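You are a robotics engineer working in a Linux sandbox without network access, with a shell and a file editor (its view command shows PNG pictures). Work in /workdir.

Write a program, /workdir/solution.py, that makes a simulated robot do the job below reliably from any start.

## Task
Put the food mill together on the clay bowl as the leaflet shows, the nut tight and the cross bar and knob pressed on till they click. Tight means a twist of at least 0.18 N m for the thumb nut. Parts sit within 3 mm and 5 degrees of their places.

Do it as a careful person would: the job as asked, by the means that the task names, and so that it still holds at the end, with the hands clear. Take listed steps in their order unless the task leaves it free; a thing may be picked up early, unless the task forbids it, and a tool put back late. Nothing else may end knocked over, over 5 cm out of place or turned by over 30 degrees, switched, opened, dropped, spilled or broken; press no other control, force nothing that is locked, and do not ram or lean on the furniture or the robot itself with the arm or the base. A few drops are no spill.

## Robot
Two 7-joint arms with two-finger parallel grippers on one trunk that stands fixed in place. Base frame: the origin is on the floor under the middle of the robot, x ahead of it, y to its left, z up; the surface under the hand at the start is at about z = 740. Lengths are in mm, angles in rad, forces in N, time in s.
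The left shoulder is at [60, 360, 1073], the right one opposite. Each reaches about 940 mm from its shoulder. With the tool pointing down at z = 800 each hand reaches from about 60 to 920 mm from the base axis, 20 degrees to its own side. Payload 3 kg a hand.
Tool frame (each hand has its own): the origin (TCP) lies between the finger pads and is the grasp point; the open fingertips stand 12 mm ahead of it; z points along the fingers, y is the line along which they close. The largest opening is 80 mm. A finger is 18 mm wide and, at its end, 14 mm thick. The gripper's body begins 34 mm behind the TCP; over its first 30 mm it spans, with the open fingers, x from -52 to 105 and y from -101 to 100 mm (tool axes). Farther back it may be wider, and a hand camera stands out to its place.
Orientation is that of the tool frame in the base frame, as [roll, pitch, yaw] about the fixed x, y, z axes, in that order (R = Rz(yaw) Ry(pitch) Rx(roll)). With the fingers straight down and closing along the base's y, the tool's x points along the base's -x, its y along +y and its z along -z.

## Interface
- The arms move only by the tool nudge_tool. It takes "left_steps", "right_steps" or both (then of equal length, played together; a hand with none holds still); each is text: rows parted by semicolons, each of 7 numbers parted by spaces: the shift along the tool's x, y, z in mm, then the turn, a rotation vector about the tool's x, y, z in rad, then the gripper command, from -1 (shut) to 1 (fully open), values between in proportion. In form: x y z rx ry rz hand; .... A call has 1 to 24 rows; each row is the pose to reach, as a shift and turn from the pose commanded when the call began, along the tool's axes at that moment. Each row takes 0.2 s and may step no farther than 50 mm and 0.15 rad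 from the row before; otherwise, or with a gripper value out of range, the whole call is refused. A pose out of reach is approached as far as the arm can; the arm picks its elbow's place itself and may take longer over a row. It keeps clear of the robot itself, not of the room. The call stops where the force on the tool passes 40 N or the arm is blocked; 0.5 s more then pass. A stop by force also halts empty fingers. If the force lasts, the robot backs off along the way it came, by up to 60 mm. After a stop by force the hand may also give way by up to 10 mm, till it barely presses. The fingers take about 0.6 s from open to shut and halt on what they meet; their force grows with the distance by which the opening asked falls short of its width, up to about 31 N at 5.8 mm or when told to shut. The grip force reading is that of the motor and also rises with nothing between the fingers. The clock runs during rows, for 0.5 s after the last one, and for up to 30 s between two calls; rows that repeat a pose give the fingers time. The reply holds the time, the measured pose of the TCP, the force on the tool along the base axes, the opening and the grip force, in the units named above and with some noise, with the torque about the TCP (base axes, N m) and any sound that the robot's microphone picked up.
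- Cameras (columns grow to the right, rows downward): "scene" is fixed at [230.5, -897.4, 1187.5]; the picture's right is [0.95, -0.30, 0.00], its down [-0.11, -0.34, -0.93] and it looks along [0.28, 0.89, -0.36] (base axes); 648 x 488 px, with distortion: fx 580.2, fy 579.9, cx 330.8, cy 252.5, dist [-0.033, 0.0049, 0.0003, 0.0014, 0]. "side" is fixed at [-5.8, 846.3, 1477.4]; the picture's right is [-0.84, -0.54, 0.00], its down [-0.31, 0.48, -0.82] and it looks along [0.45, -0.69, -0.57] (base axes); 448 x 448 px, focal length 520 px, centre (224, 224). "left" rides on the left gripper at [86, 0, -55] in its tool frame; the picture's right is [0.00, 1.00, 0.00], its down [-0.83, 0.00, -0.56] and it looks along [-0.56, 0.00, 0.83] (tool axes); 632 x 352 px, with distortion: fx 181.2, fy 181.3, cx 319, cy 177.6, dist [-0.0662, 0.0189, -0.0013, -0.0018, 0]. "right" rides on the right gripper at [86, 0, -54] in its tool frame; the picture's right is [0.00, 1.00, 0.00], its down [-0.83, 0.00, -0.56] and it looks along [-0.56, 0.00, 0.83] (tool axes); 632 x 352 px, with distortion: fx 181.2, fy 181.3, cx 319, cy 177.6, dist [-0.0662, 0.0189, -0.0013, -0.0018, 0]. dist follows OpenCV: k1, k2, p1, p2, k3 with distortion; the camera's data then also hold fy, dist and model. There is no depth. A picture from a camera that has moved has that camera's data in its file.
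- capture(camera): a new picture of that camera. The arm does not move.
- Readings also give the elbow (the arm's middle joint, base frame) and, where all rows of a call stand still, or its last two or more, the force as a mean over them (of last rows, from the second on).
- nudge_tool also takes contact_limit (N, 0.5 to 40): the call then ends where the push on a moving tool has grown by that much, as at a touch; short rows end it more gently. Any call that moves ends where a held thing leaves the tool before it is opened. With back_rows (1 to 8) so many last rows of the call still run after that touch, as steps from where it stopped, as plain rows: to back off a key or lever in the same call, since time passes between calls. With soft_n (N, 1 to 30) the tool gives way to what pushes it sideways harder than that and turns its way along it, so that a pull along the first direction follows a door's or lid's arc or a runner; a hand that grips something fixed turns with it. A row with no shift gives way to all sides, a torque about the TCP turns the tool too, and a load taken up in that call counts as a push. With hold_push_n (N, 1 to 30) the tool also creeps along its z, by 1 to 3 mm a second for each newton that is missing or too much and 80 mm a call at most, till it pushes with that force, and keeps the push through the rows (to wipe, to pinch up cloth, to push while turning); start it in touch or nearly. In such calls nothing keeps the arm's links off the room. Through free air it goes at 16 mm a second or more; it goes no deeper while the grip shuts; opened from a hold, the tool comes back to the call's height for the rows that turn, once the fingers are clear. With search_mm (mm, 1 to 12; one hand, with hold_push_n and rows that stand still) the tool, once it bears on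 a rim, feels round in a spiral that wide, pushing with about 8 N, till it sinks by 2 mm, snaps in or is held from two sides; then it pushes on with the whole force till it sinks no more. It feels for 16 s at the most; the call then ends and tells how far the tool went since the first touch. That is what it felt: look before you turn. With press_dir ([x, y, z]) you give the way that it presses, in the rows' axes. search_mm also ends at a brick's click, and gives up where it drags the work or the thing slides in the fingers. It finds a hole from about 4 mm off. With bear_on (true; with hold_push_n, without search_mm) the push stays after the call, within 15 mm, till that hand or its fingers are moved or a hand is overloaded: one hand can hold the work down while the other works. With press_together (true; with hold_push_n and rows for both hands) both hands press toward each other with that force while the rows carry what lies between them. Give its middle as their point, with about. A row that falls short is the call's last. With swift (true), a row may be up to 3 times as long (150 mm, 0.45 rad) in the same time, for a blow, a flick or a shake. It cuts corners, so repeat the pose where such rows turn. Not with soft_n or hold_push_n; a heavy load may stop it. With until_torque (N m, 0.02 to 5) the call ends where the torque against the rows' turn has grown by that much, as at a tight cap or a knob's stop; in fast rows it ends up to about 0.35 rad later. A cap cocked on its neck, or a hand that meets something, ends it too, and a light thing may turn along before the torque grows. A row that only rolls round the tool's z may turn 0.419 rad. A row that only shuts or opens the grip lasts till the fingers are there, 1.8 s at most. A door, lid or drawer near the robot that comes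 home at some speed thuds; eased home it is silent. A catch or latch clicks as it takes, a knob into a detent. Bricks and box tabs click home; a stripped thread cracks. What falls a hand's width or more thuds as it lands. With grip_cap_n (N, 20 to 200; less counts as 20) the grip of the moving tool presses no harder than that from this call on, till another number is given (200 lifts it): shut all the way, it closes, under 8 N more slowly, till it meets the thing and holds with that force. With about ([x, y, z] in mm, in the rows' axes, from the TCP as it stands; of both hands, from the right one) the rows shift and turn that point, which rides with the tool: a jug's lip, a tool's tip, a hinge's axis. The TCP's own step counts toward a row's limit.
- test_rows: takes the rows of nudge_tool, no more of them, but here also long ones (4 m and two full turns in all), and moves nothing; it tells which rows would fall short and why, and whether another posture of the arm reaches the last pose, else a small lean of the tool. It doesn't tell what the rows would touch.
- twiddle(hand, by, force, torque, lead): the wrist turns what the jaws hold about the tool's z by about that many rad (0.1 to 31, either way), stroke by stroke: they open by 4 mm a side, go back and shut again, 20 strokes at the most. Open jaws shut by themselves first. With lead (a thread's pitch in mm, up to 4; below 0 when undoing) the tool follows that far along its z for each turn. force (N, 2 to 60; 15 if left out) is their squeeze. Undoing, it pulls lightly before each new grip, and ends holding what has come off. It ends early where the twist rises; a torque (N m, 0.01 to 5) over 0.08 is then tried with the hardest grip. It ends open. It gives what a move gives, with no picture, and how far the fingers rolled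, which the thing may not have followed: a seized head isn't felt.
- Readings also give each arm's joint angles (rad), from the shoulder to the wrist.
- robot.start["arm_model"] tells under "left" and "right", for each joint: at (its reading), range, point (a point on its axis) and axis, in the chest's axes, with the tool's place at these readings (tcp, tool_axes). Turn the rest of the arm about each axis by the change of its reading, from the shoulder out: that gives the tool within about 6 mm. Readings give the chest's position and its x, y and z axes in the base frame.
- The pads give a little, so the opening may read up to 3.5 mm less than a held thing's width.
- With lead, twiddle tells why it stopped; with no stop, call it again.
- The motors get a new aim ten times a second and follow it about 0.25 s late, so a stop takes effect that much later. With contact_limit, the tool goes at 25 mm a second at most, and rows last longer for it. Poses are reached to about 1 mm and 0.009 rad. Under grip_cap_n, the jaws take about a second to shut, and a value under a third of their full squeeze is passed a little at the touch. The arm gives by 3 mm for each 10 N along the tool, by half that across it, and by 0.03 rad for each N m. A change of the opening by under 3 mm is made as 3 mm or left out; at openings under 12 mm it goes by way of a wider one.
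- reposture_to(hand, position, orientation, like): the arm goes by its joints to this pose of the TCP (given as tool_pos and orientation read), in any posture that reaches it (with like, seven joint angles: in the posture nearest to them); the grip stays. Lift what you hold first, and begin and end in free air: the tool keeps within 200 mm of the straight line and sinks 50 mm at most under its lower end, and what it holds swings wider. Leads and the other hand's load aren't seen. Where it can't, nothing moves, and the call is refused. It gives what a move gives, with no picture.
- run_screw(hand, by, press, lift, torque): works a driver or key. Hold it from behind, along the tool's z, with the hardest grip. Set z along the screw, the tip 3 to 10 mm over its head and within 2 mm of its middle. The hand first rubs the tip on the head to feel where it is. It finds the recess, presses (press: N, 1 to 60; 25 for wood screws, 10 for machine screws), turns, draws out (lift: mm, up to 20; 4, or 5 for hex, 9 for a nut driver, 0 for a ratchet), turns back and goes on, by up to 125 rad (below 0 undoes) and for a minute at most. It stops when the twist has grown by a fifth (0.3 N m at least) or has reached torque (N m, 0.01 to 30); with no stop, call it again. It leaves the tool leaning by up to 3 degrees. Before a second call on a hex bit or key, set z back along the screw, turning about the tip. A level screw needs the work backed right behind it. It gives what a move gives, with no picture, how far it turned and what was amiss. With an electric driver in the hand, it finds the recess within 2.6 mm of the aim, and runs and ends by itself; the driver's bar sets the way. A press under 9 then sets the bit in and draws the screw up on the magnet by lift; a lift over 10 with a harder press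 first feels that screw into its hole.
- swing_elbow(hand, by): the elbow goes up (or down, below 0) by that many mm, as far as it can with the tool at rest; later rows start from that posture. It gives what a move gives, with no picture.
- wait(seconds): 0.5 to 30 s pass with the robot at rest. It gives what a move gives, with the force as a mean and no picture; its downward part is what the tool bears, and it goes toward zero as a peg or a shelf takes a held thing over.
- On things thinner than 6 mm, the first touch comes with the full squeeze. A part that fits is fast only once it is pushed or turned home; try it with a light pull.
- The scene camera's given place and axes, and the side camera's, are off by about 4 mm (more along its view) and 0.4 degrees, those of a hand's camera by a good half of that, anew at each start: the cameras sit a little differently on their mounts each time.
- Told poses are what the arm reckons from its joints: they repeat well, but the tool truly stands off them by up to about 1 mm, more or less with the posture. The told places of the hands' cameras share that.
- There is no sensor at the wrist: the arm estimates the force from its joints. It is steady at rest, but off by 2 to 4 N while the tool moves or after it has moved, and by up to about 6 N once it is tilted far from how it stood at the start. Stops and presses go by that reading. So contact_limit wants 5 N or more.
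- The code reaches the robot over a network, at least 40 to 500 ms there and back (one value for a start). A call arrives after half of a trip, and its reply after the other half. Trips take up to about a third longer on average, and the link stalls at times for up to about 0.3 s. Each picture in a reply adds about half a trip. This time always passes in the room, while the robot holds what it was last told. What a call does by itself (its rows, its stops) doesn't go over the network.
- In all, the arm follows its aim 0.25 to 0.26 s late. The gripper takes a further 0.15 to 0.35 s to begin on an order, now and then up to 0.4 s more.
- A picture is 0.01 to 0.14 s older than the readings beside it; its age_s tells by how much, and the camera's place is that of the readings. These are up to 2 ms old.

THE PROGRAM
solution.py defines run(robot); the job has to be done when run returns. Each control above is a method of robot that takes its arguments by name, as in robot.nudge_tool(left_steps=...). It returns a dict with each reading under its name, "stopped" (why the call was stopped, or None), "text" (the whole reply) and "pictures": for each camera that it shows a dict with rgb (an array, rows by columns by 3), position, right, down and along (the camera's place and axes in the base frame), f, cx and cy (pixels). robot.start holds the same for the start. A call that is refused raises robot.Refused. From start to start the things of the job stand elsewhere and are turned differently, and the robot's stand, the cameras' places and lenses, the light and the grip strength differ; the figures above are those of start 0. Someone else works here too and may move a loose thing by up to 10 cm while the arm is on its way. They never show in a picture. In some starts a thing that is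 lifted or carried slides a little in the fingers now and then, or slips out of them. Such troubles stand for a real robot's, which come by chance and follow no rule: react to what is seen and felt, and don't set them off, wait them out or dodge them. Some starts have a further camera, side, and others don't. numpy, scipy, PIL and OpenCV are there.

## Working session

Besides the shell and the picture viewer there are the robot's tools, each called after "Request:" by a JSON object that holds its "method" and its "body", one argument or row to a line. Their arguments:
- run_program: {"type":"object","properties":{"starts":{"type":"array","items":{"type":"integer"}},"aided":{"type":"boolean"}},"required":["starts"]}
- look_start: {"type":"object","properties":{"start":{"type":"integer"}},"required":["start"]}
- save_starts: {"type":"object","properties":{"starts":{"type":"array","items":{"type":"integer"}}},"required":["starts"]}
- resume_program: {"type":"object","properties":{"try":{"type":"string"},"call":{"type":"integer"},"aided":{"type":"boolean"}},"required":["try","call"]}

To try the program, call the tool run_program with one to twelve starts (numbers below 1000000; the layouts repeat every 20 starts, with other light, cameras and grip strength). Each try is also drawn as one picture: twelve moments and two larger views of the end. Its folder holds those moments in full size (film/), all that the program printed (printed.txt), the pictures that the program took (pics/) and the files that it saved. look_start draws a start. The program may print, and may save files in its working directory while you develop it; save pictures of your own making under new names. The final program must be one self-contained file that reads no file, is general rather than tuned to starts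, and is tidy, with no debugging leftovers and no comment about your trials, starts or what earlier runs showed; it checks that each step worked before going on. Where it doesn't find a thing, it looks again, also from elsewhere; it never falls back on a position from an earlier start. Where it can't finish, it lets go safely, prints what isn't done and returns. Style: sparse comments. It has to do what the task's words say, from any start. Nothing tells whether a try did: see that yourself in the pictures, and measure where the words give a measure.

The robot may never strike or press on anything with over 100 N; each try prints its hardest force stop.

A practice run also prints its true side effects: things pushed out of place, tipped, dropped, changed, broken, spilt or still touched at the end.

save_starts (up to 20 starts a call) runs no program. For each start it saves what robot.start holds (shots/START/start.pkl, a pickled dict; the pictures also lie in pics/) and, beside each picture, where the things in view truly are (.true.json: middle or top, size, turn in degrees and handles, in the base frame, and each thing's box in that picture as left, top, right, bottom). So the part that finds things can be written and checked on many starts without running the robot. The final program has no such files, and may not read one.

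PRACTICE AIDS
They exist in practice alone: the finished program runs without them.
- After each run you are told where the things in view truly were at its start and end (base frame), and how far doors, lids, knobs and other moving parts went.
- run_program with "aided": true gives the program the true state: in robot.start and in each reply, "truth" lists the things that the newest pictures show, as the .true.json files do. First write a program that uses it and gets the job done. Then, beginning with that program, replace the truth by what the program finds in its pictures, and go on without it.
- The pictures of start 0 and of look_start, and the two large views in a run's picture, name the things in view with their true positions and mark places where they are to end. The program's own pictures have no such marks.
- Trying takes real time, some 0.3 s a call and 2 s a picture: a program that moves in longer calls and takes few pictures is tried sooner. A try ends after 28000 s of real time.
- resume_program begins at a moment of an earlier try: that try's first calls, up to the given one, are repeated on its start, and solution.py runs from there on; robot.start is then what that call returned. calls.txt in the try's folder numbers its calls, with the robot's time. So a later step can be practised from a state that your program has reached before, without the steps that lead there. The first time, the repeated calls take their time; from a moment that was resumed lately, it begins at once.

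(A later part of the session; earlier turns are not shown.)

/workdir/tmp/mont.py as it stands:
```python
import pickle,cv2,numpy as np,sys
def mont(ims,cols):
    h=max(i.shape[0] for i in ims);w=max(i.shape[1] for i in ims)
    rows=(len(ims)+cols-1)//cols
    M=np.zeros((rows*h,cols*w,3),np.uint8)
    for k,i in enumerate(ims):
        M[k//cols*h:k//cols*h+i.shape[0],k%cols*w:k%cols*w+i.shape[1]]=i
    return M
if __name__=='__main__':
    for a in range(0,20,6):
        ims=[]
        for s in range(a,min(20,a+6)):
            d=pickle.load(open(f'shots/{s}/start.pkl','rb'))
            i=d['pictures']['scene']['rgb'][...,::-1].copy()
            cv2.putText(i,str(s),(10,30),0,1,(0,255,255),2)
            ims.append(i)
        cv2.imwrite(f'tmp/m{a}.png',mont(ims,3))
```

View /workdir/tmp/m0.png

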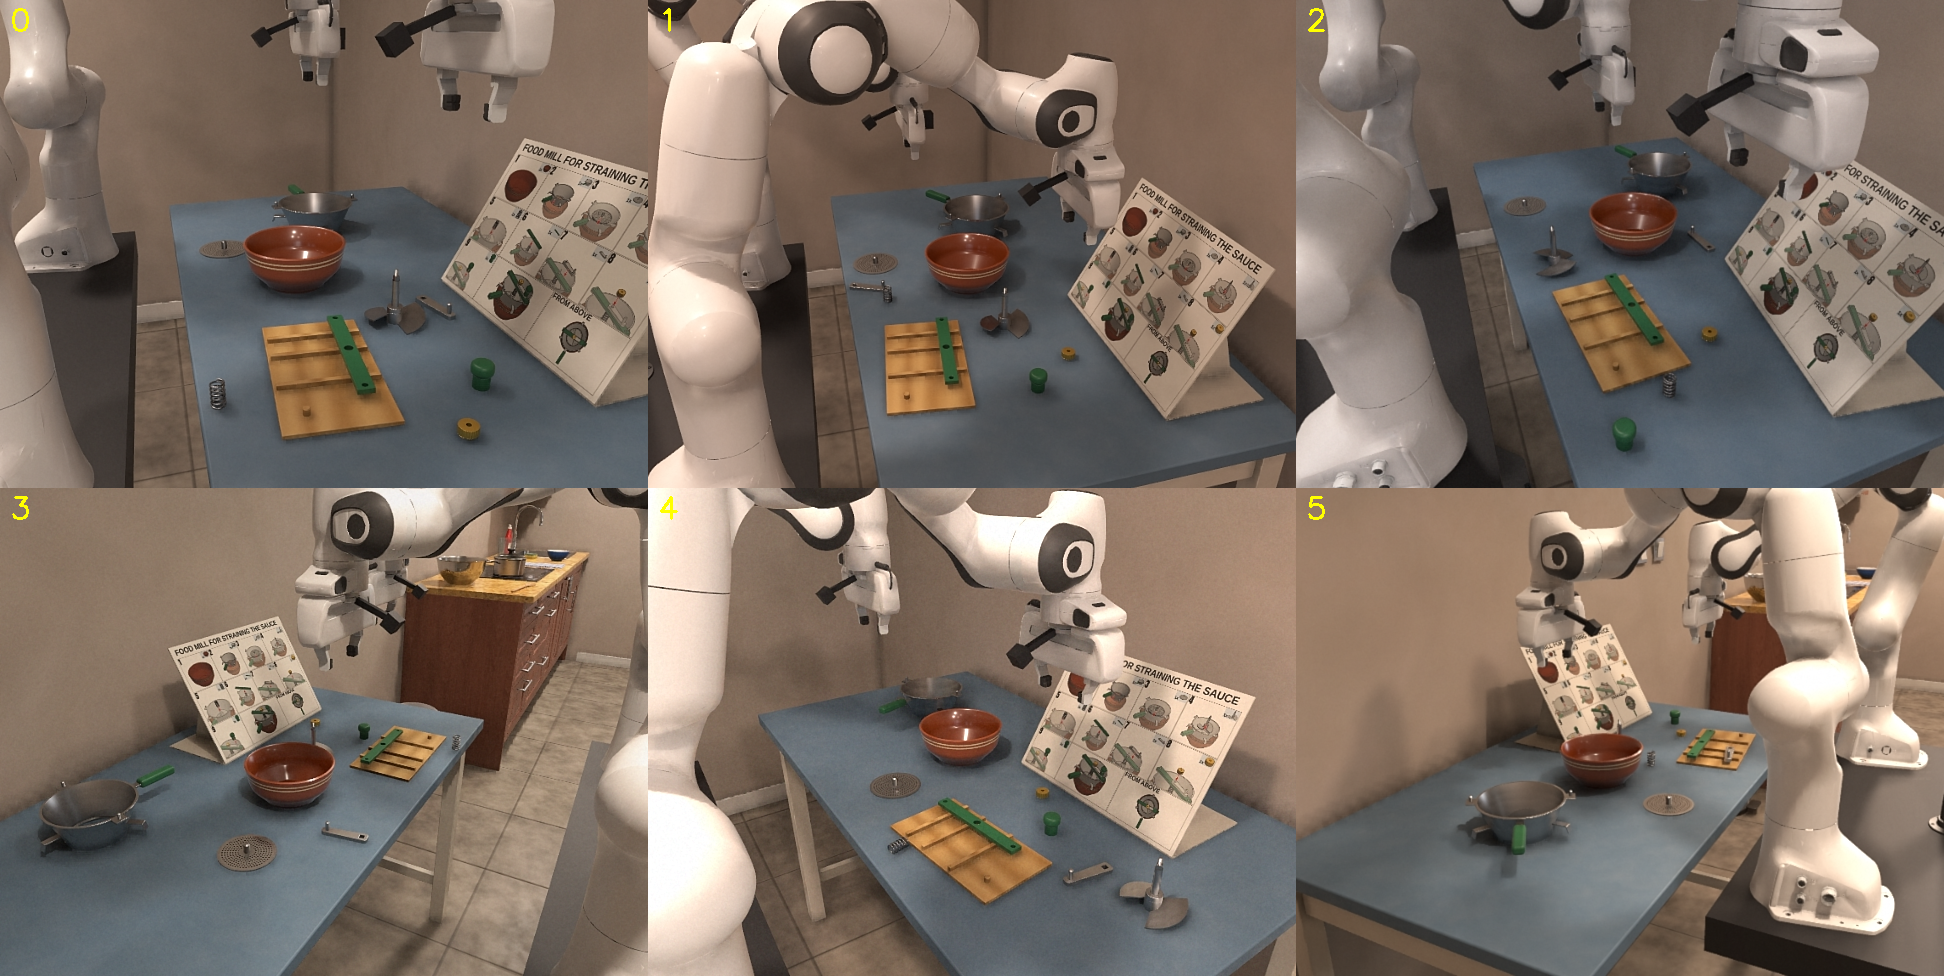

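View /workdir/tmp/m6.png

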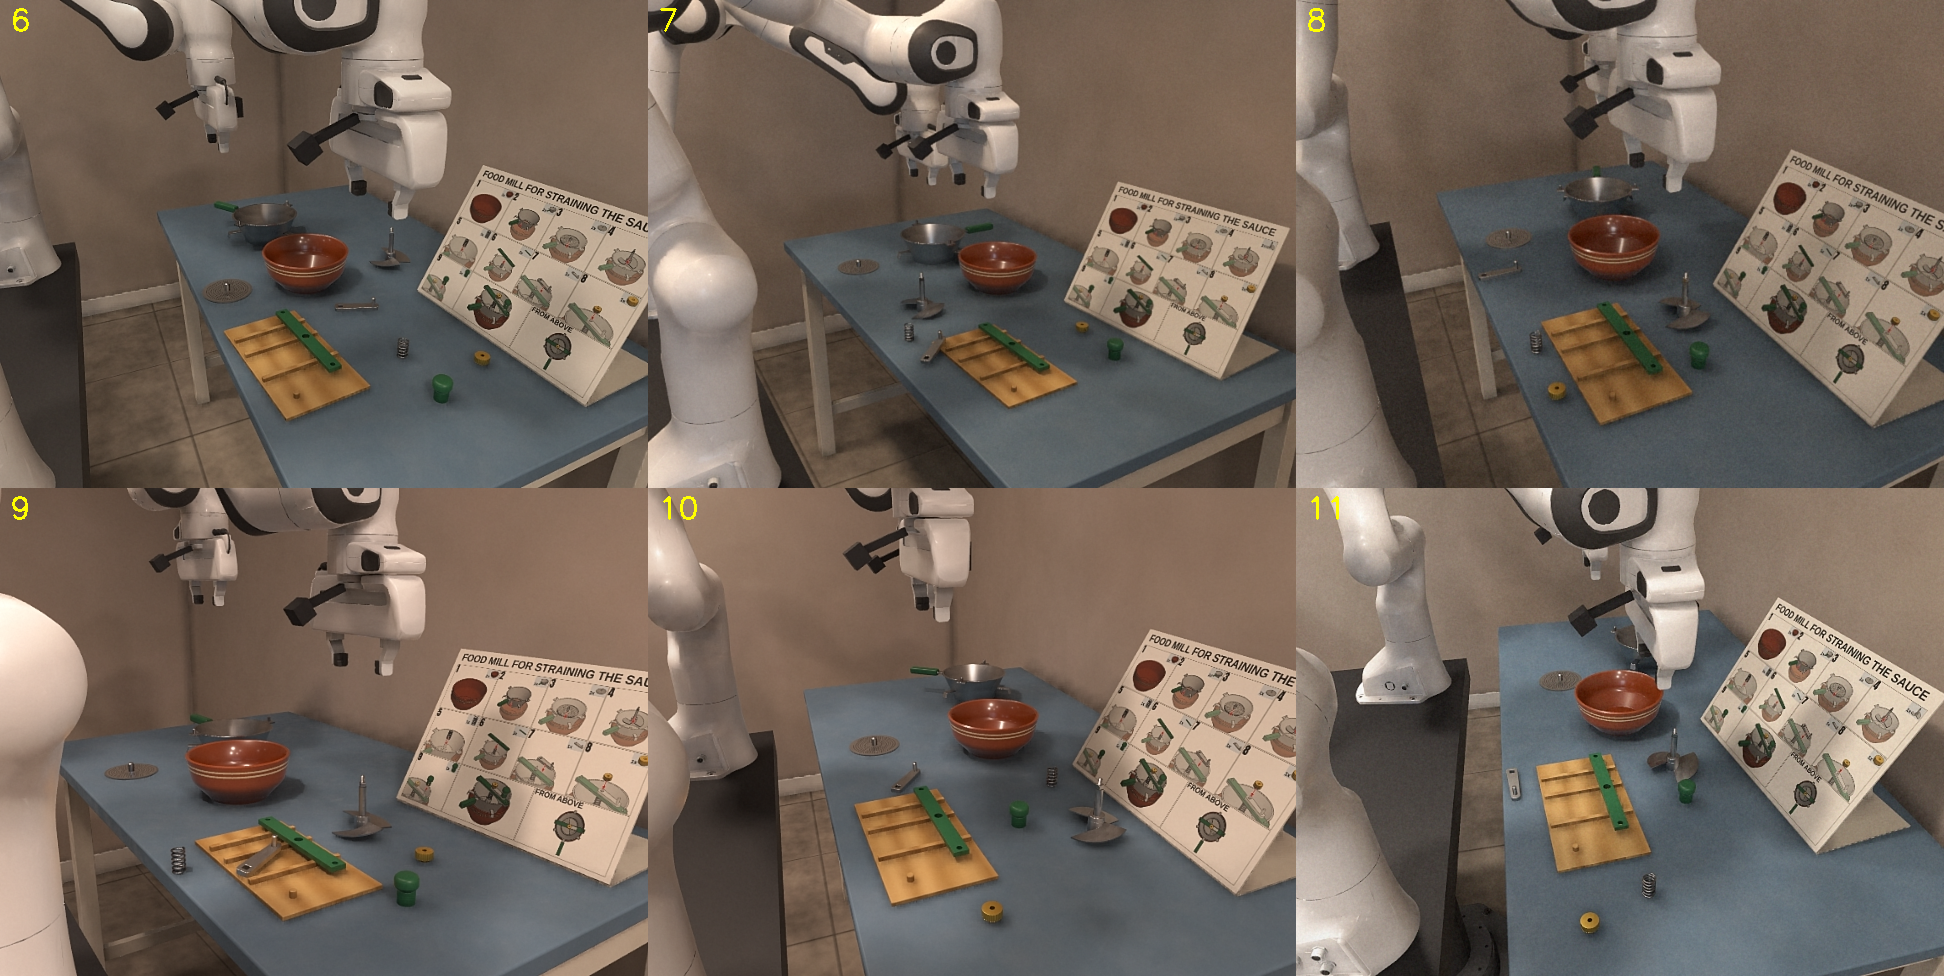

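```bash
cd /workdir && cat > tmp/a.py <<'E'
import sys; sys.path.insert(0,'tmp')
from mont import *
ims=[]
for s in range(12,20):
    d=pickle.load(open(f'shots/{s}/start.pkl','rb'))
    i=d['pictures']['scene']['rgb'][...,::-1].copy()
    cv2.putText(i,str(s),(10,30),0,1,(0,255,255),2)
    ims.append(i)
cv2.imwrite(f'tmp/m12.png',mont(ims,3))
E
python3 tmp/a.py
```

```text
(no output)
```

View /workdir/tmp/m12.png

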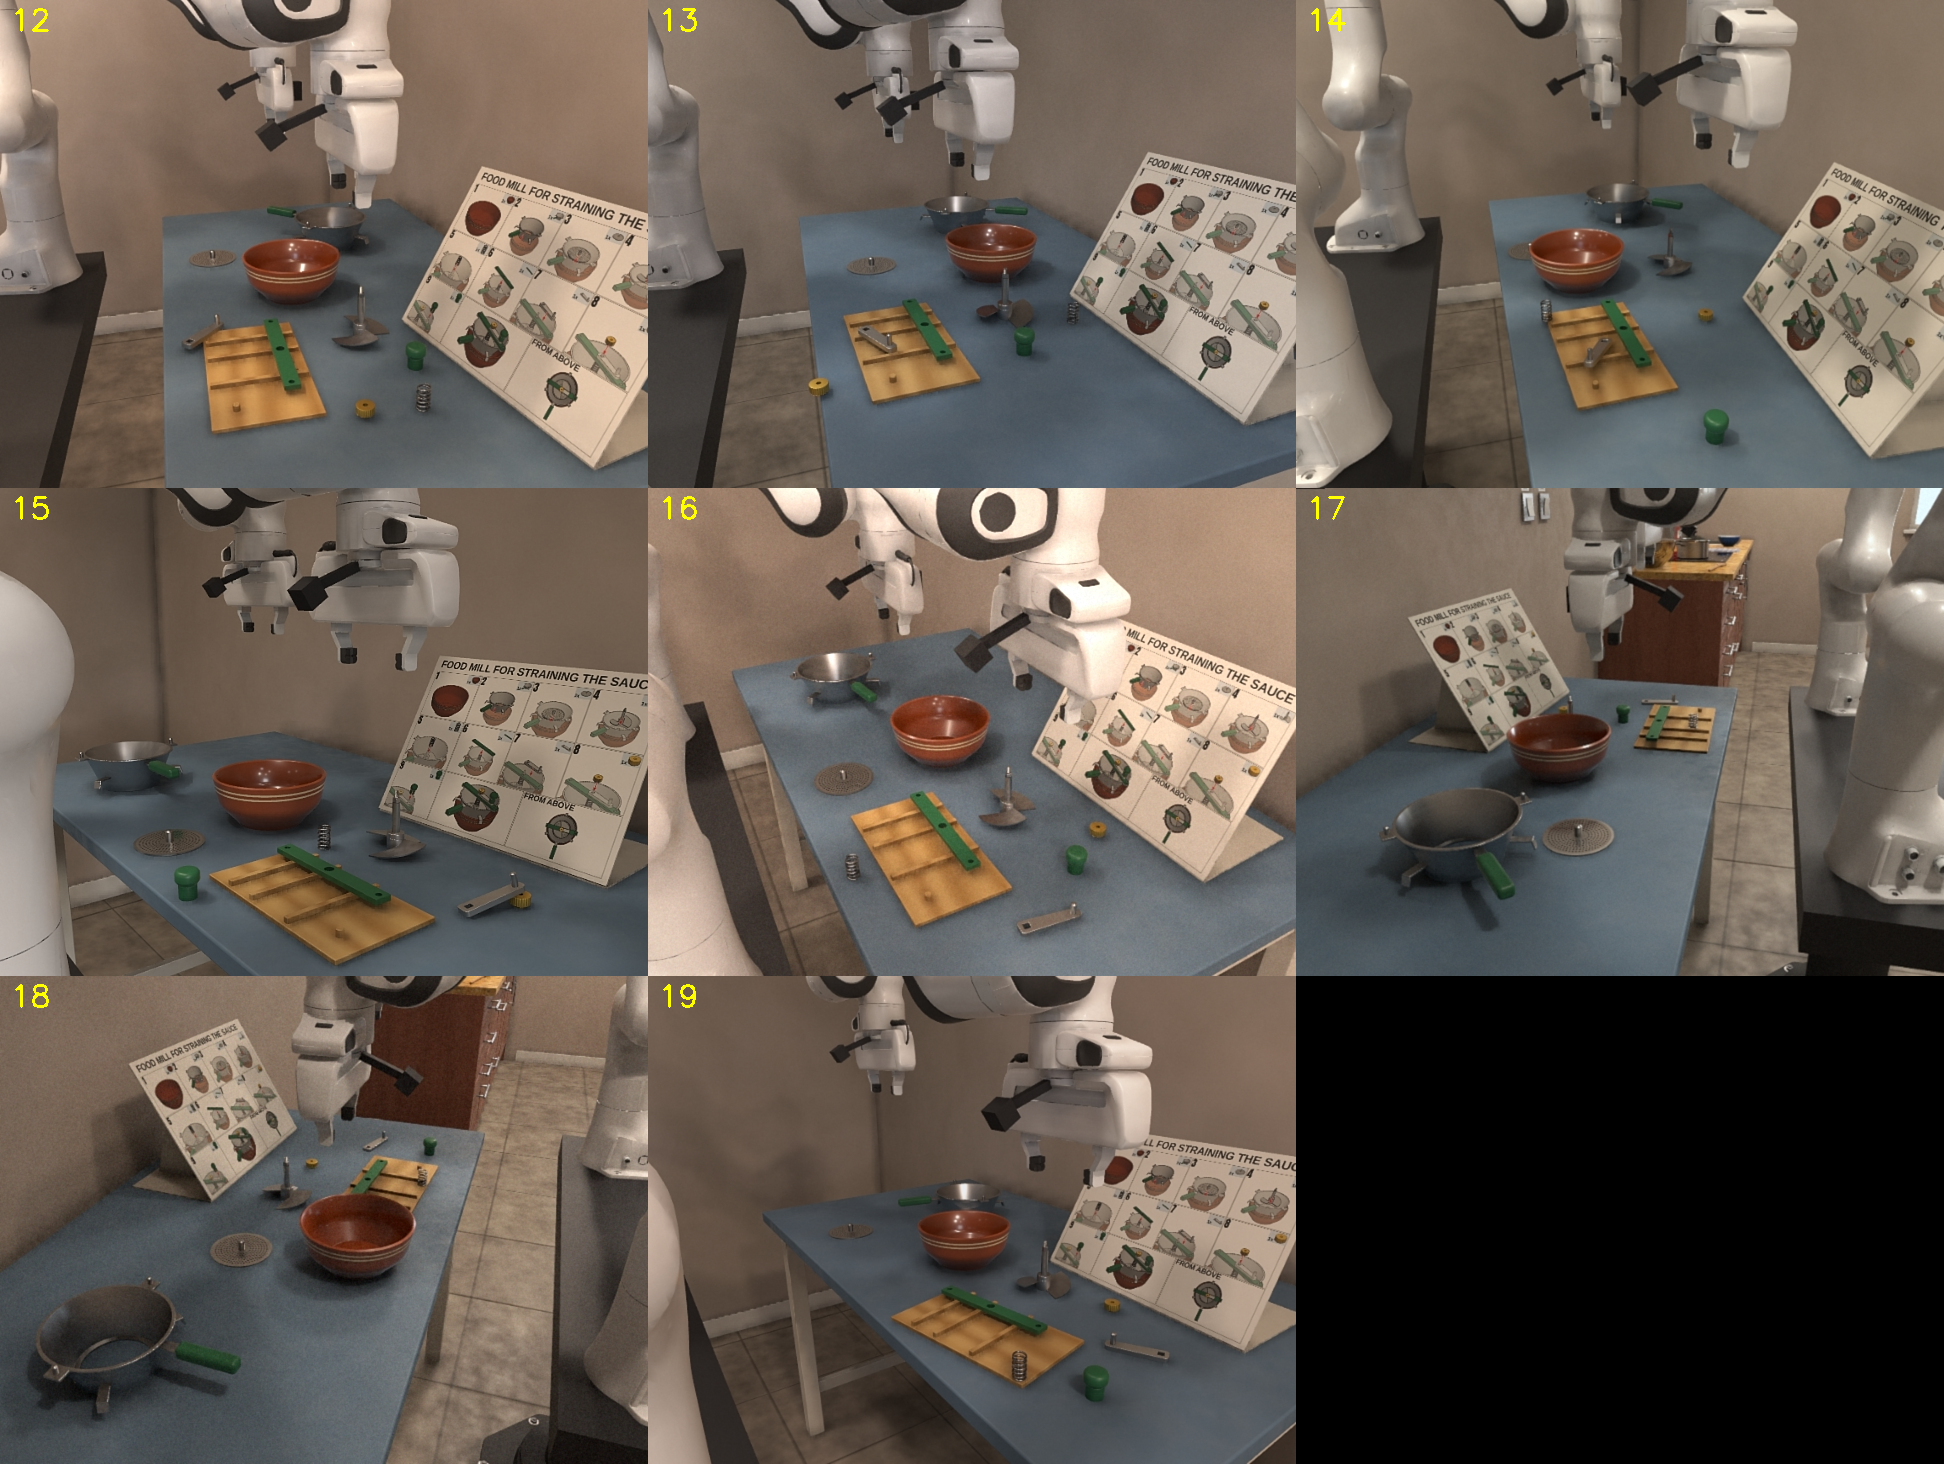

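Request:
{"method": "look_start", "body": {
  "start": 9
}}

```text
time_s: 0.0
left_tool_pos: [553.6, 311.0, 1092.5]
left_orientation: [3.141, 0.0, -3.14]
left_force: [0.0, 0.0, 0.0]
left_ft_torque: [0.0, 0.0, 0.0]
left_finger_gap: 80.0
left_grasp_force: 0.1
left_joint angles: [0.033, -0.169, 0.063, 2.206, 0.012, 1.105, 0.091]
left_elbow: [86.9, 354.2, 1398.1]
right_tool_pos: [533.2, -209.2, 1028.1]
right_orientation: [-3.141, 0.0, -3.14]
right_force: [0.0, 0.0, 0.0]
right_ft_torque: [0.0, 0.0, 0.0]
right_finger_gap: 80.0
right_grasp_force: 0.0
right_joint angles: [0.213, -0.101, 0.094, 2.304, 0.012, 0.937, 0.298]
right_elbow: [106.9, -342.1, 1396.0]
chest position: [-0.0, 0.2, 1073.0]
chest axes: [[1.0, 0.0004, 0.0], [-0.0004, 1.0, 0.0], [0.0, 0.0, 1.0]]
pictures: runs/002_start9/pics/000_scene.png, runs/002_start9/pics/000_right.png, runs/002_start9/pics/000_left.png, runs/002_start9/pics/000_side.png
```

```bash
cd /workdir && mkdir -p dev && cat > dev/base0.py <<'E'
import numpy as np, cv2, pickle, math
from scipy.spatial.transform import Rotation as Rot
np.set_printoptions(precision=2, suppress=True, linewidth=200)
DOWN = np.array([[-1.,0,0],[0,1,0],[0,0,-1]])
def Rz(a): return Rot.from_rotvec([0,0,a]).as_matrix()
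def Ry(a): return Rot.from_rotvec([0,a,0]).as_matrix()
def Rx(a): return Rot.from_rotvec([a,0,0]).as_matrix()
def down(yaw, pitch=0): return Rz(yaw) @ Ry(-pitch) @ DOWN
class Arm:
    def __init__(s, robot, name, log):
        s.r=robot; s.n=name; s.log=log; s.take(robot.start); s.cp, s.cR = s.p.copy(), s.R.copy(); s.g=s.gap/40-1
    def take(s, r):
        n=s.n; s.last=r
        s.p=np.array(r[n+'_tool_pos'],float); s.R=Rot.from_euler('xyz', r[n+'_orientation']).as_matrix()
        s.F=np.array(r[n+'_force']); s.T=np.array(r[n+'_ft_torque']); s.gap=r[n+'_finger_gap']; s.q=np.array(r[n+'_joint angles'])
    def rows(s, poses):
        out=[]
        for p,R,g in poses:
            d=s.cR.T@(p-s.cp); w=Rot.from_matrix(s.cR.T@R).as_rotvec()
            out.append(' '.join('%.4f'%v for v in (*d,*w,g)))
        return '; '.join(out)
    def go(s, p=None, R=None, g=None, step=45, turn=0.14, hold=0, verbose=True, **kw):
        p=s.cp if p is None else np.array(p,float); R=s.cR if R is None else R; g=s.g if g is None else g
        w=Rot.from_matrix(s.cR.T@R).as_rotvec()
        n=max(1,int(np.ceil(max(np.linalg.norm(p-s.cp)/step, np.linalg.norm(w)/turn))))
        poses=[(s.cp+(p-s.cp)*k/n, s.cR@Rot.from_rotvec(w*k/n).as_matrix(), g) for k in range(1,n+1)]
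        poses+=[poses[-1]]*hold
        s.g=g
        while poses:
            part,poses=poses[:24],poses[24:]
            r=s.r.nudge_tool(**{s.n+'_steps':s.rows(part)}, **kw)
            s.take(r); s.cp,s.cR=part[-1][0].copy(),part[-1][1].copy()
            if verbose: print(s.n,'t',r['time_s'],'cmd',s.cp,'err',s.p-s.cp,'rerr',Rot.from_matrix(s.R@s.cR.T).as_rotvec()*1000,'F',s.F,'T',s.T,'gap',s.gap,'stop',r['stopped'],list(r['pictures']) if 'pictures' in r else None)
            if r['stopped']:
                s.cp,s.cR=s.p.copy(),s.R.copy(); break
        return r
    def snap(s, tag, cam=None):
        r=s.r.capture(camera=cam or s.n); s.take(r)
        pic=r['pictures'][cam or s.n]
        s.log.append(dict(tag=tag,cam=cam or s.n,pic=pic,p=s.p.copy(),R=s.R.copy(),gap=s.gap,q=s.q,truth=r.get('truth')))
        return pic
    def cam_to(s, target, dist, R):
        # camera looks at target from dist
        along=R@np.array([-0.5616,0,0.8274]); return np.array(target,float)-along*dist-R@np.array([86,0,-55.])
E
cat > dev/e1.py <<'E'
def run(robot):
    log=[]
    L=Arm(robot,'left',log); R=Arm(robot,'right',log)
    print(robot.start.get('truth'))
    L.go([450,420,1100])
    Rl=down(0,0.45)
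    try:
        for z,x in ((925,845),(815,775)):
            for y in (-300,-194,-90):
                p=R.cam_to([x,y,z],175,Rl); p[2]-=0
                r=R.go(p,Rl); R.snap('leaf')
        print(r['text'])
        R.go([560,-200,1050],down(0))
    finally:
        pickle.dump(log,open('log.pkl','wb'))
E
cat dev/base0.py dev/e1.py > solution.py
```

```text
(no output)
```

Request:
{"method": "run_program", "body": {
  "starts": [0],
  "aided": true
}}

```text
start 0: the program crashed; ended at 5 s after 3 calls; force stops 0; side effects: none; picture: runs/003_start0/film.png
truly, at the start (base frame, mm): clay bowl middle [462.0, 95.0, 781.0], turned -90.0 degrees; mill hopper middle [576.0, 420.0, 780.0], turned -176.0 degrees; sieve disc middle [353.0, 308.0, 750.0], turned -17.0 degrees; mill paddle middle [580.0, -110.0, 786.0], turned -90.0 degrees; mill spring middle [275.0, -260.0, 757.0], turned 86.0 degrees; crank arm middle [664.0, -91.0, 753.0], turned -77.0 degrees; cross bar middle [468.0, -207.0, 759.0], turned -96.0 degrees; thumb nut middle [551.0, -404.0, 747.0], turned 120.0 degrees; crank knob middle [618.0, -319.0, 759.0], turned -21.0 degrees; wide drying board middle [426.0, -223.0, 748.0], turned -96.0 degrees; instruction leaflet middle [826.0, -194.0, 873.0], turned -90.0 degrees
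truly, at the end (base frame, mm): clay bowl middle [462.0, 95.0, 781.0], turned -90.0 degrees; mill hopper middle [576.0, 420.0, 780.0], turned -176.0 degrees; sieve disc middle [353.0, 308.0, 750.0], turned -17.0 degrees; mill paddle middle [580.0, -110.0, 786.0], turned -90.0 degrees; mill spring middle [275.0, -260.0, 757.0], turned 86.0 degrees; crank arm middle [664.0, -91.0, 753.0], turned -77.0 degrees; cross bar middle [468.0, -207.0, 759.0], turned -96.0 degrees; thumb nut middle [551.0, -404.0, 747.0], turned 120.0 degrees; crank knob middle [618.0, -319.0, 759.0], turned -21.0 degrees; instruction leaflet middle [826.0, -194.0, 873.0], turned -90.0 degrees
ize': [190.0, 190.0, 81.0], 'yaw': -90.0, 'tilt': 0, 'foot_top_z': [740.0, 821.0]}, {'name': 'mill hopper', 'centre': [576.0, 420.0, 780.0], 'size': [208.0, 295.0, 81.0], 'yaw': -176.0, 'tilt': 0, 'foot_top_z': [740.0, 821.0]}, {'name': 'sieve disc', 'centre': [353.0, 308.0, 750.0], 'size': [108.0, 108.0, 21.0], 'yaw': -17.0, 'tilt': 0, 'foot_top_z': [740.0, 761.0]}, {'name': 'mill paddle', 'centre': [580.0, -110.0, 786.0], 'size': [100.0, 100.0, 92.0], 'yaw': -90.0, 'tilt': 0, 'foot_top_z': [740.0, 832.0]}, {'name': 'mill spring', 'centre': [275.0, -260.0, 757.0], 'size': [20.0, 19.0, 35.0], 'yaw': 86.0, 'tilt': 0, 'foot_top_z': [740.0, 775.0]}, {'name': 'crank arm', 'centre': [664.0, -91.0, 753.0], 'size': [90.0, 21.0, 26.0], 'yaw': -77.0, 'tilt': 0, 'foot_top_z': [740.0, 766.0]}, {'name': 'cross bar', 'centre': [468.0, -207.0, 759.0], 'size': [208.0, 24.0, 8.0], 'yaw': -96.0, 'tilt': 0, 'foot_top_z': [755.0, 763.0]}, {'name': 'thumb nut', 'centre': [551.0, -404.0, 747.0], 'size': [26.0, 26.0, 15.0], 'yaw': 120.0, 'tilt': 0, 'foot_top_z': [740.0, 755.0]}, {'name': 'crank knob', 'centre': [618.0, -319.0,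 759.0], 'size': [32.0, 32.0, 38.0], 'yaw': -21.0, 'tilt': 0, 'foot_top_z': [740.0, 778.0]}, {'name': 'wide drying board', 'centre': [426.0, -223.0, 748.0], 'size': [270.0, 150.0, 17.0], 'yaw': -96.0, 'tilt': 0, 'foot_top_z': [740.0, 757.0]}, {'name': 'instruction leaflet', 'centre': [826.0, -194.0, 873.0], 'size': [420.0, 193.0, 265.0], 'yaw': -90.0, 'tilt': 0, 'foot_top_z': [740.0, 1005.0]}]
left t 2.0 cmd [ 450.  420. 1100.] err [-0.3 -0.2  0.1] rerr [-4. -0. -1.] F [ 1.9 -1.  -1.2] T [0.01 0.19 0.15] gap 80.0 stop None []
right t 4.5 cmd [ 794.88 -300.   1000.51] err [-0.08 -0.5  -0.21] rerr [-0.54 -2.   -5.85] F [-1.8  0.3  1.3] T [-0.27 -0.13 -0.17] gap 80.0 stop None []
Traceback (most recent call last):
  File "solution.py", line 55, in run
    r=R.go(p,Rl); R.snap('leaf')
                  ~~~~~~^^^^^^^^
  File "solution.py", line 38, in snap
    r=s.r.capture(camera=cam or s.n); s.take(r)
                                      ~~~~~~^^^
  File "solution.py", line 14, in take
    s.p=np.array(r[n+'_tool_pos'],float); s.R=Rot.from_euler('xyz', r[n+'_orientation']).as_matrix()
                 ~^^^^^^^^^^^^^^^
KeyError: 'right_tool_pos'
```

```bash
cd /workdir && python3 - <<'E'
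s=open('dev/base0.py').read()
s=s.replace("r=s.r.capture(camera=cam or s.n); s.take(r)","r=s.r.capture(camera=cam or s.n)\n        if not s.log: print({k:v for k,v in r.items() if k not in ('pictures','truth')})")
open('dev/base0.py','w').write(s)
s=open('dev/e1.py').read()
s=s.replace("    print(robot.start.get('truth'))\n","")
open('dev/e1.py','w').write(s)
E
cat dev/base0.py dev/e1.py > solution.py; ls runs/003_start0 runs/003_start0/*; cat runs/003_start0/calls.txt
```

```text
runs/003_start0/calls.txt
runs/003_start0/film.png
runs/003_start0/log.pkl
runs/003_start0/printed.txt
runs/003_start0/solution.py

runs/003_start0:
calls.txt
film
film.png
log.pkl
pics
printed.txt
solution.py

runs/003_start0/film:
00_0s.png
01_0s.png
02_0s.png
03_0s.png
04_0s.png
05_0s.png
06_5s.png
07_5s.png
08_5s.png
09_5s.png
10_5s.png
11_5s.png

runs/003_start0/pics:
000_left.json
000_left.png
000_right.json
000_right.png
000_scene.json
000_scene.png
000_side.json
000_side.png
003_right.json
003_right.png
1 2.0 s nudge_tool
2 4.5 s nudge_tool
3 4.6 s capture
```

Request:
{"method": "run_program", "body": {
  "starts": [0],
  "aided": true
}}

```text
start 0: the program ran to its end; ended at 15 s after 14 calls; force stops 0; side effects: none; picture: runs/004_start0/film.png
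truly, at the start (base frame, mm): clay bowl middle [462.0, 95.0, 781.0], turned -90.0 degrees; mill hopper middle [576.0, 420.0, 780.0], turned -176.0 degrees; sieve disc middle [353.0, 308.0, 750.0], turned -17.0 degrees; mill paddle middle [580.0, -110.0, 786.0], turned -90.0 degrees; mill spring middle [275.0, -260.0, 757.0], turned 86.0 degrees; crank arm middle [664.0, -91.0, 753.0], turned -77.0 degrees; cross bar middle [468.0, -207.0, 759.0], turned -96.0 degrees; thumb nut middle [551.0, -404.0, 747.0], turned 120.0 degrees; crank knob middle [618.0, -319.0, 759.0], turned -21.0 degrees; wide drying board middle [426.0, -223.0, 748.0], turned -96.0 degrees; instruction leaflet middle [826.0, -194.0, 873.0], turned -90.0 degrees
truly, at the end (base frame, mm): clay bowl middle [462.0, 95.0, 781.0], turned -90.0 degrees; mill hopper middle [576.0, 420.0, 780.0], turned -176.0 degrees; sieve disc middle [353.0, 308.0, 750.0], turned -17.0 degrees; mill paddle middle [580.0, -110.0, 786.0], turned -90.0 degrees; mill spring middle [275.0, -260.0, 757.0], turned 86.0 degrees; crank arm middle [664.0, -91.0, 753.0], turned -77.0 degrees; cross bar middle [468.0, -207.0, 759.0], turned -96.0 degrees; thumb nut middle [551.0, -404.0, 747.0], turned 120.0 degrees; crank knob middle [618.0, -319.0, 759.0], turned -21.0 degrees; wide drying board middle [426.0, -223.0, 748.0], turned -96.0 degrees; instruction leaflet middle [826.0, -194.0, 873.0], turned -90.0 degrees
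left t 2.0 cmd [ 450.  420. 1100.] err [0.1 0.8 0.1] rerr [-4. -0. -1.] F [ 1.6  0.  -1.4] T [-0.06  0.18  0.13] gap 80.0 stop None []
right t 3.8 cmd [ 794.88 -300.   1000.51] err [0.62 0.   0.59] rerr [ 1.45  7.   -2.9 ] F [-0.7  0.4  0.2] T [-0.21 -0.1  -0.17] gap 80.0 stop None []
{'stopped': None, 'text': 'taken', 'taken': ''}
right t 5.2 cmd [ 794.88 -194.   1000.51] err [ 0.62 -0.1   0.29] rerr [-3.24 -1.99 -5.16] F [-1.1 -1.   0.5] T [-0.04 -0.17  0.14] gap 80.0 stop None []
right t 6.5 cmd [ 794.88  -90.   1000.51] err [ 0.22 -1.    0.49] rerr [-3.24 -1.99 -5.16] F [-1.9  0.3 -0.6] T [-0.09 -0.2  -0.07] gap 80.0 stop None []
right t 9.2 cmd [ 724.88 -300.    890.51] err [0.22 1.   0.39] rerr [ 0.36 -2.   -3.42] F [-0.5 -1.3  0.1] T [-0.04 -0.2  -0.05] gap 80.0 stop None []
right t 11.4 cmd [ 724.88 -194.    890.51] err [ 1.12 -1.6   0.69] rerr [ 0.36 -2.   -3.42] F [-0.9  0.6 -0.2] T [-0.26 -0.22 -0.03] gap 80.0 stop None []
right t 12.9 cmd [724.88 -90.   890.51] err [ 0.22 -0.1   0.39] rerr [-1.43  0.   -2.29] F [-2.2 -0.8  0.4] T [ 0.01 -0.46 -0.1 ] gap 80.0 stop None []
time_s: 12.9
left_tool_pos: [449.8, 420.5, 1099.8]
left_orientation: [3.142, 0.0, -3.14]
left_force: [0.9, -0.8, -0.3]
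left_ft_torque: [0.09, -0.01, 0.06]
left_finger_gap: 80.0
left_grasp_force: 0.0
left_joint angles: [0.112, -0.508, -0.237, 2.489, -0.126, 1.154, -0.045]
left_elbow: [-21.1, 388.9, 1388.0]
right_tool_pos: [725.1, -90.1, 890.9]
right_orientation: [-3.14, 0.45, 3.14]
right_force: [-2.2, -0.8, 0.4]
right_ft_torque: [0.01, -0.46, -0.1]
right_finger_gap: 80.0
right_grasp_force: 0.1
right_joint angles: [0.538, 0.604, -0.168, 1.843, -0.297, 0.3, 0.689]
right_elbow: [278.9, -245.2, 1287.2]
right joints allow a turn about the tool's z of: [2.269, -4.887]
chest position: [-0.1, 0.1, 1072.9]
chest axes: [[1.0, 0.0001, 0.0], [-0.0001, 1.0, -0.0001], [0.0, 0.0001, 1.0]]
right t 15.0 cmd [ 560. -200. 1050.] err [ 0.7 -0.3 -0.3] rerr [ 3.6 -5.   1.6] F [ 0.5 -0.5  0.4] T [ 0.02  0.04 -0.11] gap 80.0 stop None []
```

```bash
cd /workdir && cat > tmp/a.py <<'E'
import sys; sys.path.insert(0,'tmp')
from mont import *
L=pickle.load(open('runs/004_start0/log.pkl','rb'))
ims=[cv2.resize(np.ascontiguousarray(e['pic']['rgb'][::-1,::-1,::-1][80:,80:560]),None,fx=2,fy=2,interpolation=cv2.INTER_CUBIC) for e in L]
ims=[ims[2],ims[0],ims[5],ims[3]]
cv2.imwrite('tmp/a.png',mont(ims,2))
E
python3 tmp/a.py
```

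```text
(no output)
```

View /workdir/tmp/a.png

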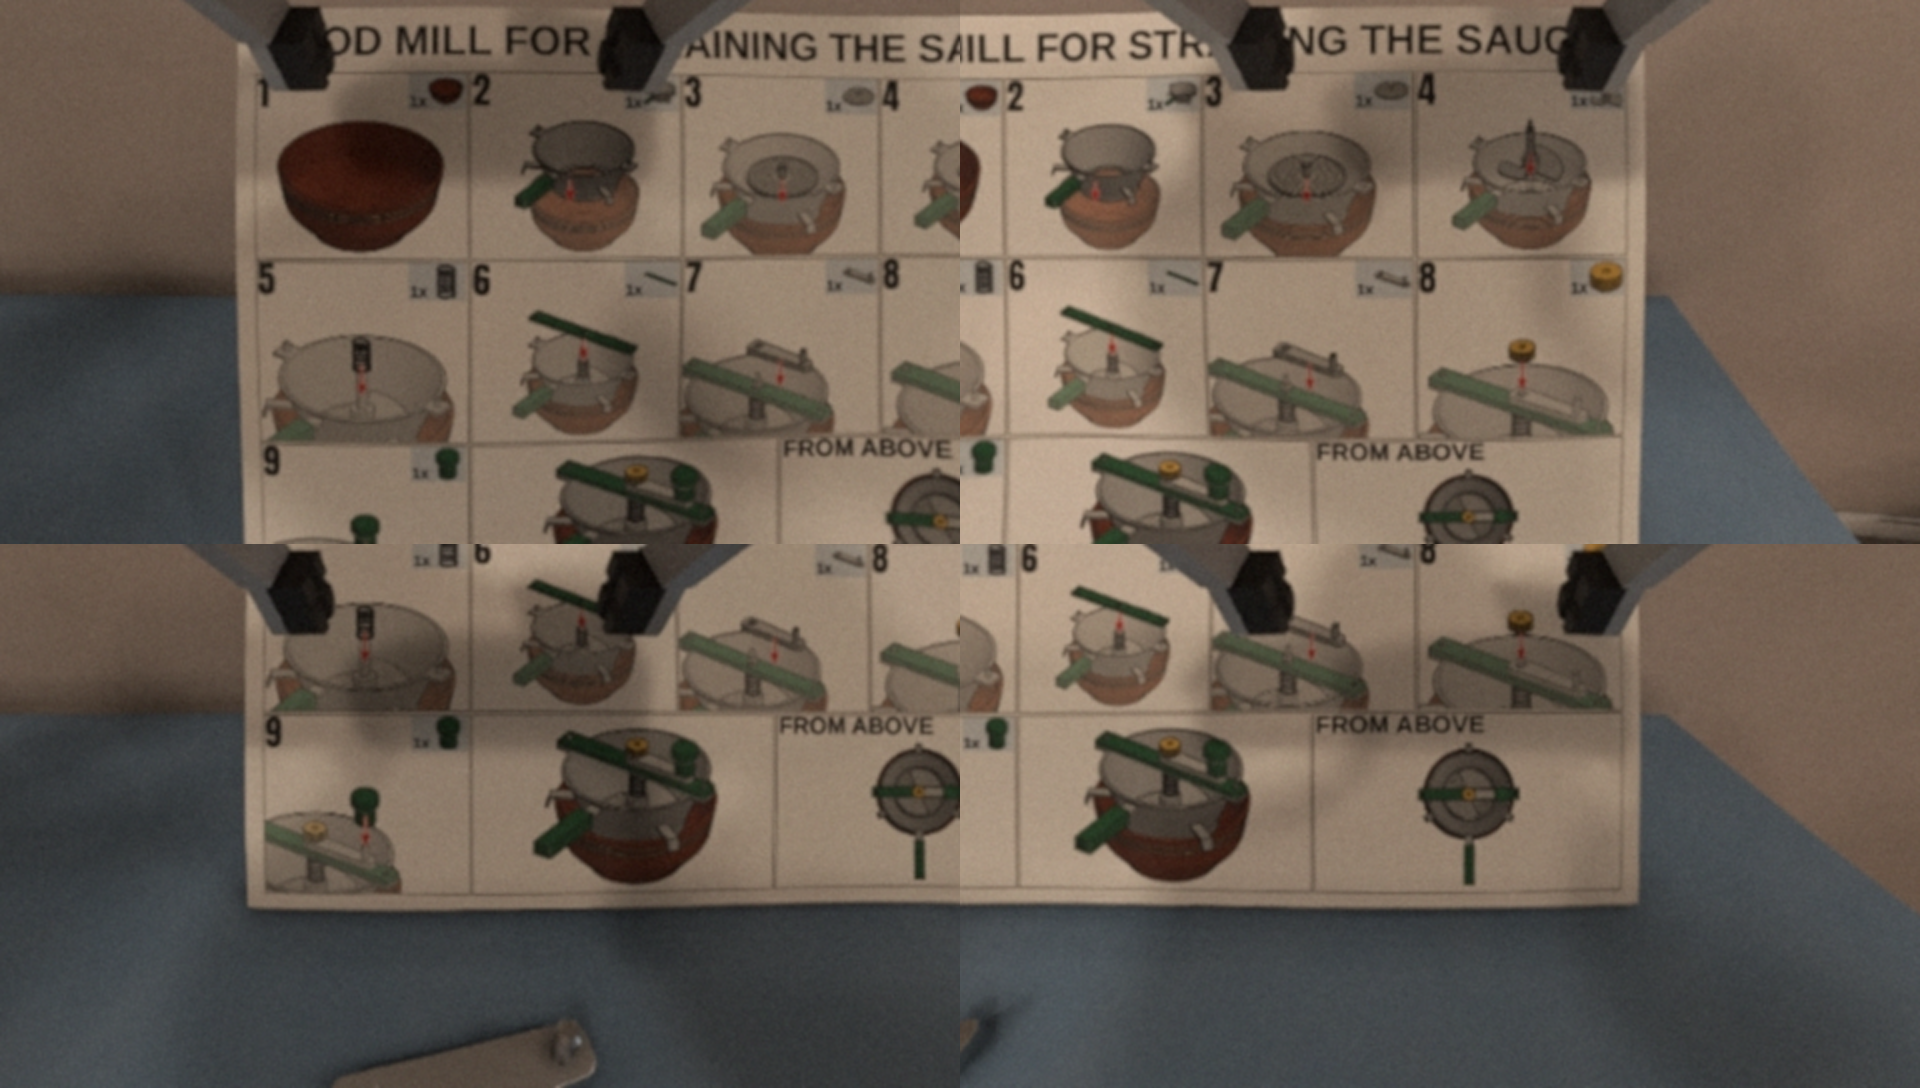

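```bash
cd /workdir
cat > tmp/a.py <<'E'
import sys; sys.path.insert(0,'tmp')
from mont import *
for s in range(20):
    d=pickle.load(open(f'shots/{s}/start.pkl','rb'))
    o=[]
    for c in ('left','right','scene','side'):
        p=d['pictures'][c]
        g=cv2.cvtColor(p['rgb'],cv2.COLOR_RGB2GRAY).astype(np.float32)
        a=np.hypot(*np.gradient(cv2.GaussianBlur(g,(0,0),0.6))); b=np.hypot(*np.gradient(cv2.GaussianBlur(g,(0,0),2)))
        m=b>np.percentile(b,98)
        n=np.median(np.abs(g-cv2.GaussianBlur(g,(0,0),1.5)))*1.48
        o.append('%s sharp %.2f noise %.1f mean %3d'%(c,np.percentile(a[m]/b[m],80),n,g.mean()))
    print(s,' | '.join(o), d['pictures']['left']['cx'], d['pictures']['left']['dist'][:2])
E
python3 tmp/a.py
```

```text
0 left sharp 2.64 noise 2.3 mean 108 | right sharp 1.97 noise 1.7 mean  84 | scene sharp 2.58 noise 1.2 mean 102 | side sharp 2.71 noise 1.1 mean  85 319.0 [-0.0662  0.0189]
1 left sharp 2.41 noise 1.4 mean  94 | right sharp 1.99 noise 1.2 mean 100 | scene sharp 2.43 noise 1.1 mean 109 | side sharp 2.90 noise 3.1 mean  92 319.0 [-0.0662  0.0189]
2 left sharp 1.98 noise 1.3 mean  92 | right sharp 2.07 noise 1.0 mean 108 | scene sharp 2.36 noise 1.4 mean 102 | side sharp 2.28 noise 2.2 mean 106 319.0 [-0.0662  0.0189]
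3 left sharp 2.05 noise 1.2 mean 116 | right sharp 2.39 noise 1.4 mean 169 | scene sharp 2.52 noise 2.0 mean 112 | side sharp 2.73 noise 1.5 mean 117 319.0 [-0.0662  0.0189]
4 left sharp 2.27 noise 1.1 mean  99 | right sharp 2.22 noise 1.0 mean 102 | scene sharp 2.46 noise 2.1 mean 131 | side sharp 2.86 noise 1.3 mean  76 319.0 [-0.0662  0.0189]
5 left sharp 1.94 noise 1.1 mean 103 | right sharp 2.29 noise 1.1 mean  99 | scene sharp 2.18 noise 1.0 mean 122 | side sharp 2.52 noise 1.1 mean 106 319.0 [-0.0662  0.0189]
6 left sharp 2.32 noise 1.2 mean 101 | right sharp 2.30 noise 1.3 mean 106 | scene sharp 2.55 noise 1.4 mean  98 | side sharp 2.55 noise 1.7 mean  95 319.0 [-0.0662  0.0189]
7 left sharp 2.25 noise 1.0 mean  89 | right sharp 1.84 noise 1.1 mean  92 | scene sharp 2.29 noise 1.8 mean 101 | side sharp 2.47 noise 1.6 mean  95 319.0 [-0.0662  0.0189]
8 left sharp 2.16 noise 1.4 mean  84 | right sharp 2.20 noise 1.2 mean 107 | scene sharp 2.34 noise 2.7 mean  94 | side sharp 2.66 noise 2.0 mean  99 319.0 [-0.0662  0.0189]
9 left sharp 2.07 noise 0.9 mean  91 | right sharp 1.90 noise 1.0 mean 100 | scene sharp 2.54 noise 1.2 mean 110 | side sharp 2.69 noise 1.7 mean  98 319.0 [-0.0662  0.0189]
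10 left sharp 2.53 noise 1.0 mean 112 | right sharp 2.16 noise 1.7 mean 111 | scene sharp 2.61 noise 1.1 mean 107 | side sharp 2.34 noise 2.5 mean 103 319.0 [-0.0662  0.0189]
11 left sharp 2.38 noise 1.0 mean 106 | right sharp 2.59 noise 1.2 mean 115 | scene sharp 2.58 noise 2.5 mean 115 | side sharp 2.43 noise 1.6 mean 128 319.0 [-0.0662  0.0189]
12 left sharp 2.34 noise 1.4 mean 117 | right sharp 2.34 noise 2.4 mean  96 | scene sharp 2.41 noise 1.3 mean 115 | side sharp 2.33 noise 2.0 mean 116 319.0 [-0.0662  0.0189]
13 left sharp 2.15 noise 1.5 mean  90 | right sharp 2.48 noise 1.6 mean  87 | scene sharp 2.41 noise 1.3 mean 103 | side sharp 2.61 noise 2.8 mean  94 319.0 [-0.0662  0.0189]
14 left sharp 2.21 noise 1.0 mean  86 | right sharp 1.94 noise 2.0 mean 107 | scene sharp 2.22 noise 1.0 mean 107 | side sharp 2.90 noise 2.5 mean  96 319.0 [-0.0662  0.0189]
15 left sharp 2.27 noise 2.0 mean  98 | right sharp 2.00 noise 1.5 mean 103 | scene sharp 2.63 noise 1.0 mean  97 | side sharp 2.82 noise 2.6 mean 129 319.0 [-0.0662  0.0189]
16 left sharp 2.28 noise 2.4 mean 112 | right sharp 2.26 noise 2.5 mean 128 | scene sharp 2.25 noise 2.6 mean 130 | side sharp 2.41 noise 3.0 mean 106 319.0 [-0.0662  0.0189]
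17 left sharp 2.38 noise 1.1 mean  90 | right sharp 2.29 noise 2.1 mean  87 | scene sharp 2.17 noise 1.6 mean  95 | side sharp 2.40 noise 1.9 mean 108 319.0 [-0.0662  0.0189]
18 left sharp 2.30 noise 1.8 mean  97 | right sharp 1.88 noise 0.9 mean  98 | scene sharp 2.26 noise 2.8 mean  91 | side sharp 2.74 noise 1.2 mean  97 319.0 [-0.0662  0.0189]
19 left sharp 2.45 noise 1.2 mean  96 | right sharp 2.06 noise 2.4 mean  87 | scene sharp 2.31 noise 1.0 mean  92 | side sharp 3.13 noise 1.5 mean  95 319.0 [-0.0662  0.0189]
```

```bash
cd /workdir && cat > dev/e2.py <<'E'
def run(robot):
    log=[]
    L=Arm(robot,'left',log); R=Arm(robot,'right',log)
    T={t['name']:t for t in robot.start['truth']}
    def orbit(A,name,tcpz,back,yaws,pitch=0,c=None):
        c=np.array(T[name]['centre'] if c is None else c,float)
        for y in yaws:
            Rm=down(y,pitch)
            cam=np.array([c[0]-back*np.cos(y),c[1]-back*np.sin(y),0])
            p=cam-Rm@np.array([86,0,-55.]); p[2]=tcpz
            A.go(p,Rm,verbose=False); A.go(verbose=False); A.snap(name)
            print(name,y,A.p-A.cp,A.q,A.last['stopped'])
    try:
        R.go([450,-400,1050]); 
        L.go([560,400,950])
        Y=[-1.6,-0.8,0,0.8,1.6,2.4,3.1]
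        hc=np.array(T['mill hopper']['centre'])+44*np.array([-np.sin(np.radians(144)),np.cos(np.radians(144)),0])
        print(hc)
        orbit(L,'mill hopper',900,60,Y,c=hc)
        orbit(L,'mill hopper',860,10,Y[::-1],c=hc)
        L.go(L.cp+[0,0,80])
        orbit(L,'sieve disc',850,50,Y[:5])
        orbit(L,'clay bowl',880,50,Y[:5][::-1])
        L.go(L.cp+[0,0,80]); L.go([450,450,1050],down(0))
        R.go([456,-378,950])
        orbit(R,'mill spring',795,35,Y[::2])
        orbit(R,'thumb nut',795,25,Y[::2][::-1])
        R.go(R.cp+[0,0,80])
        orbit(R,'crank knob',850,50,Y[:3])
        orbit(R,'mill paddle',855,40,Y[2:]+Y[::-1])
        orbit(R,'cross bar',850,20,Y[:5])
        R.go(R.cp+[0,0,80])
        orbit(R,'crank arm',800,30,Y[:5][::-1])
    finally:
        pickle.dump(log,open('log.pkl','wb'))
E
sed -i '/if not s.log: print/d' dev/base0.py; cat dev/base0.py dev/e2.py > solution.py
```

```text
(no output)
```

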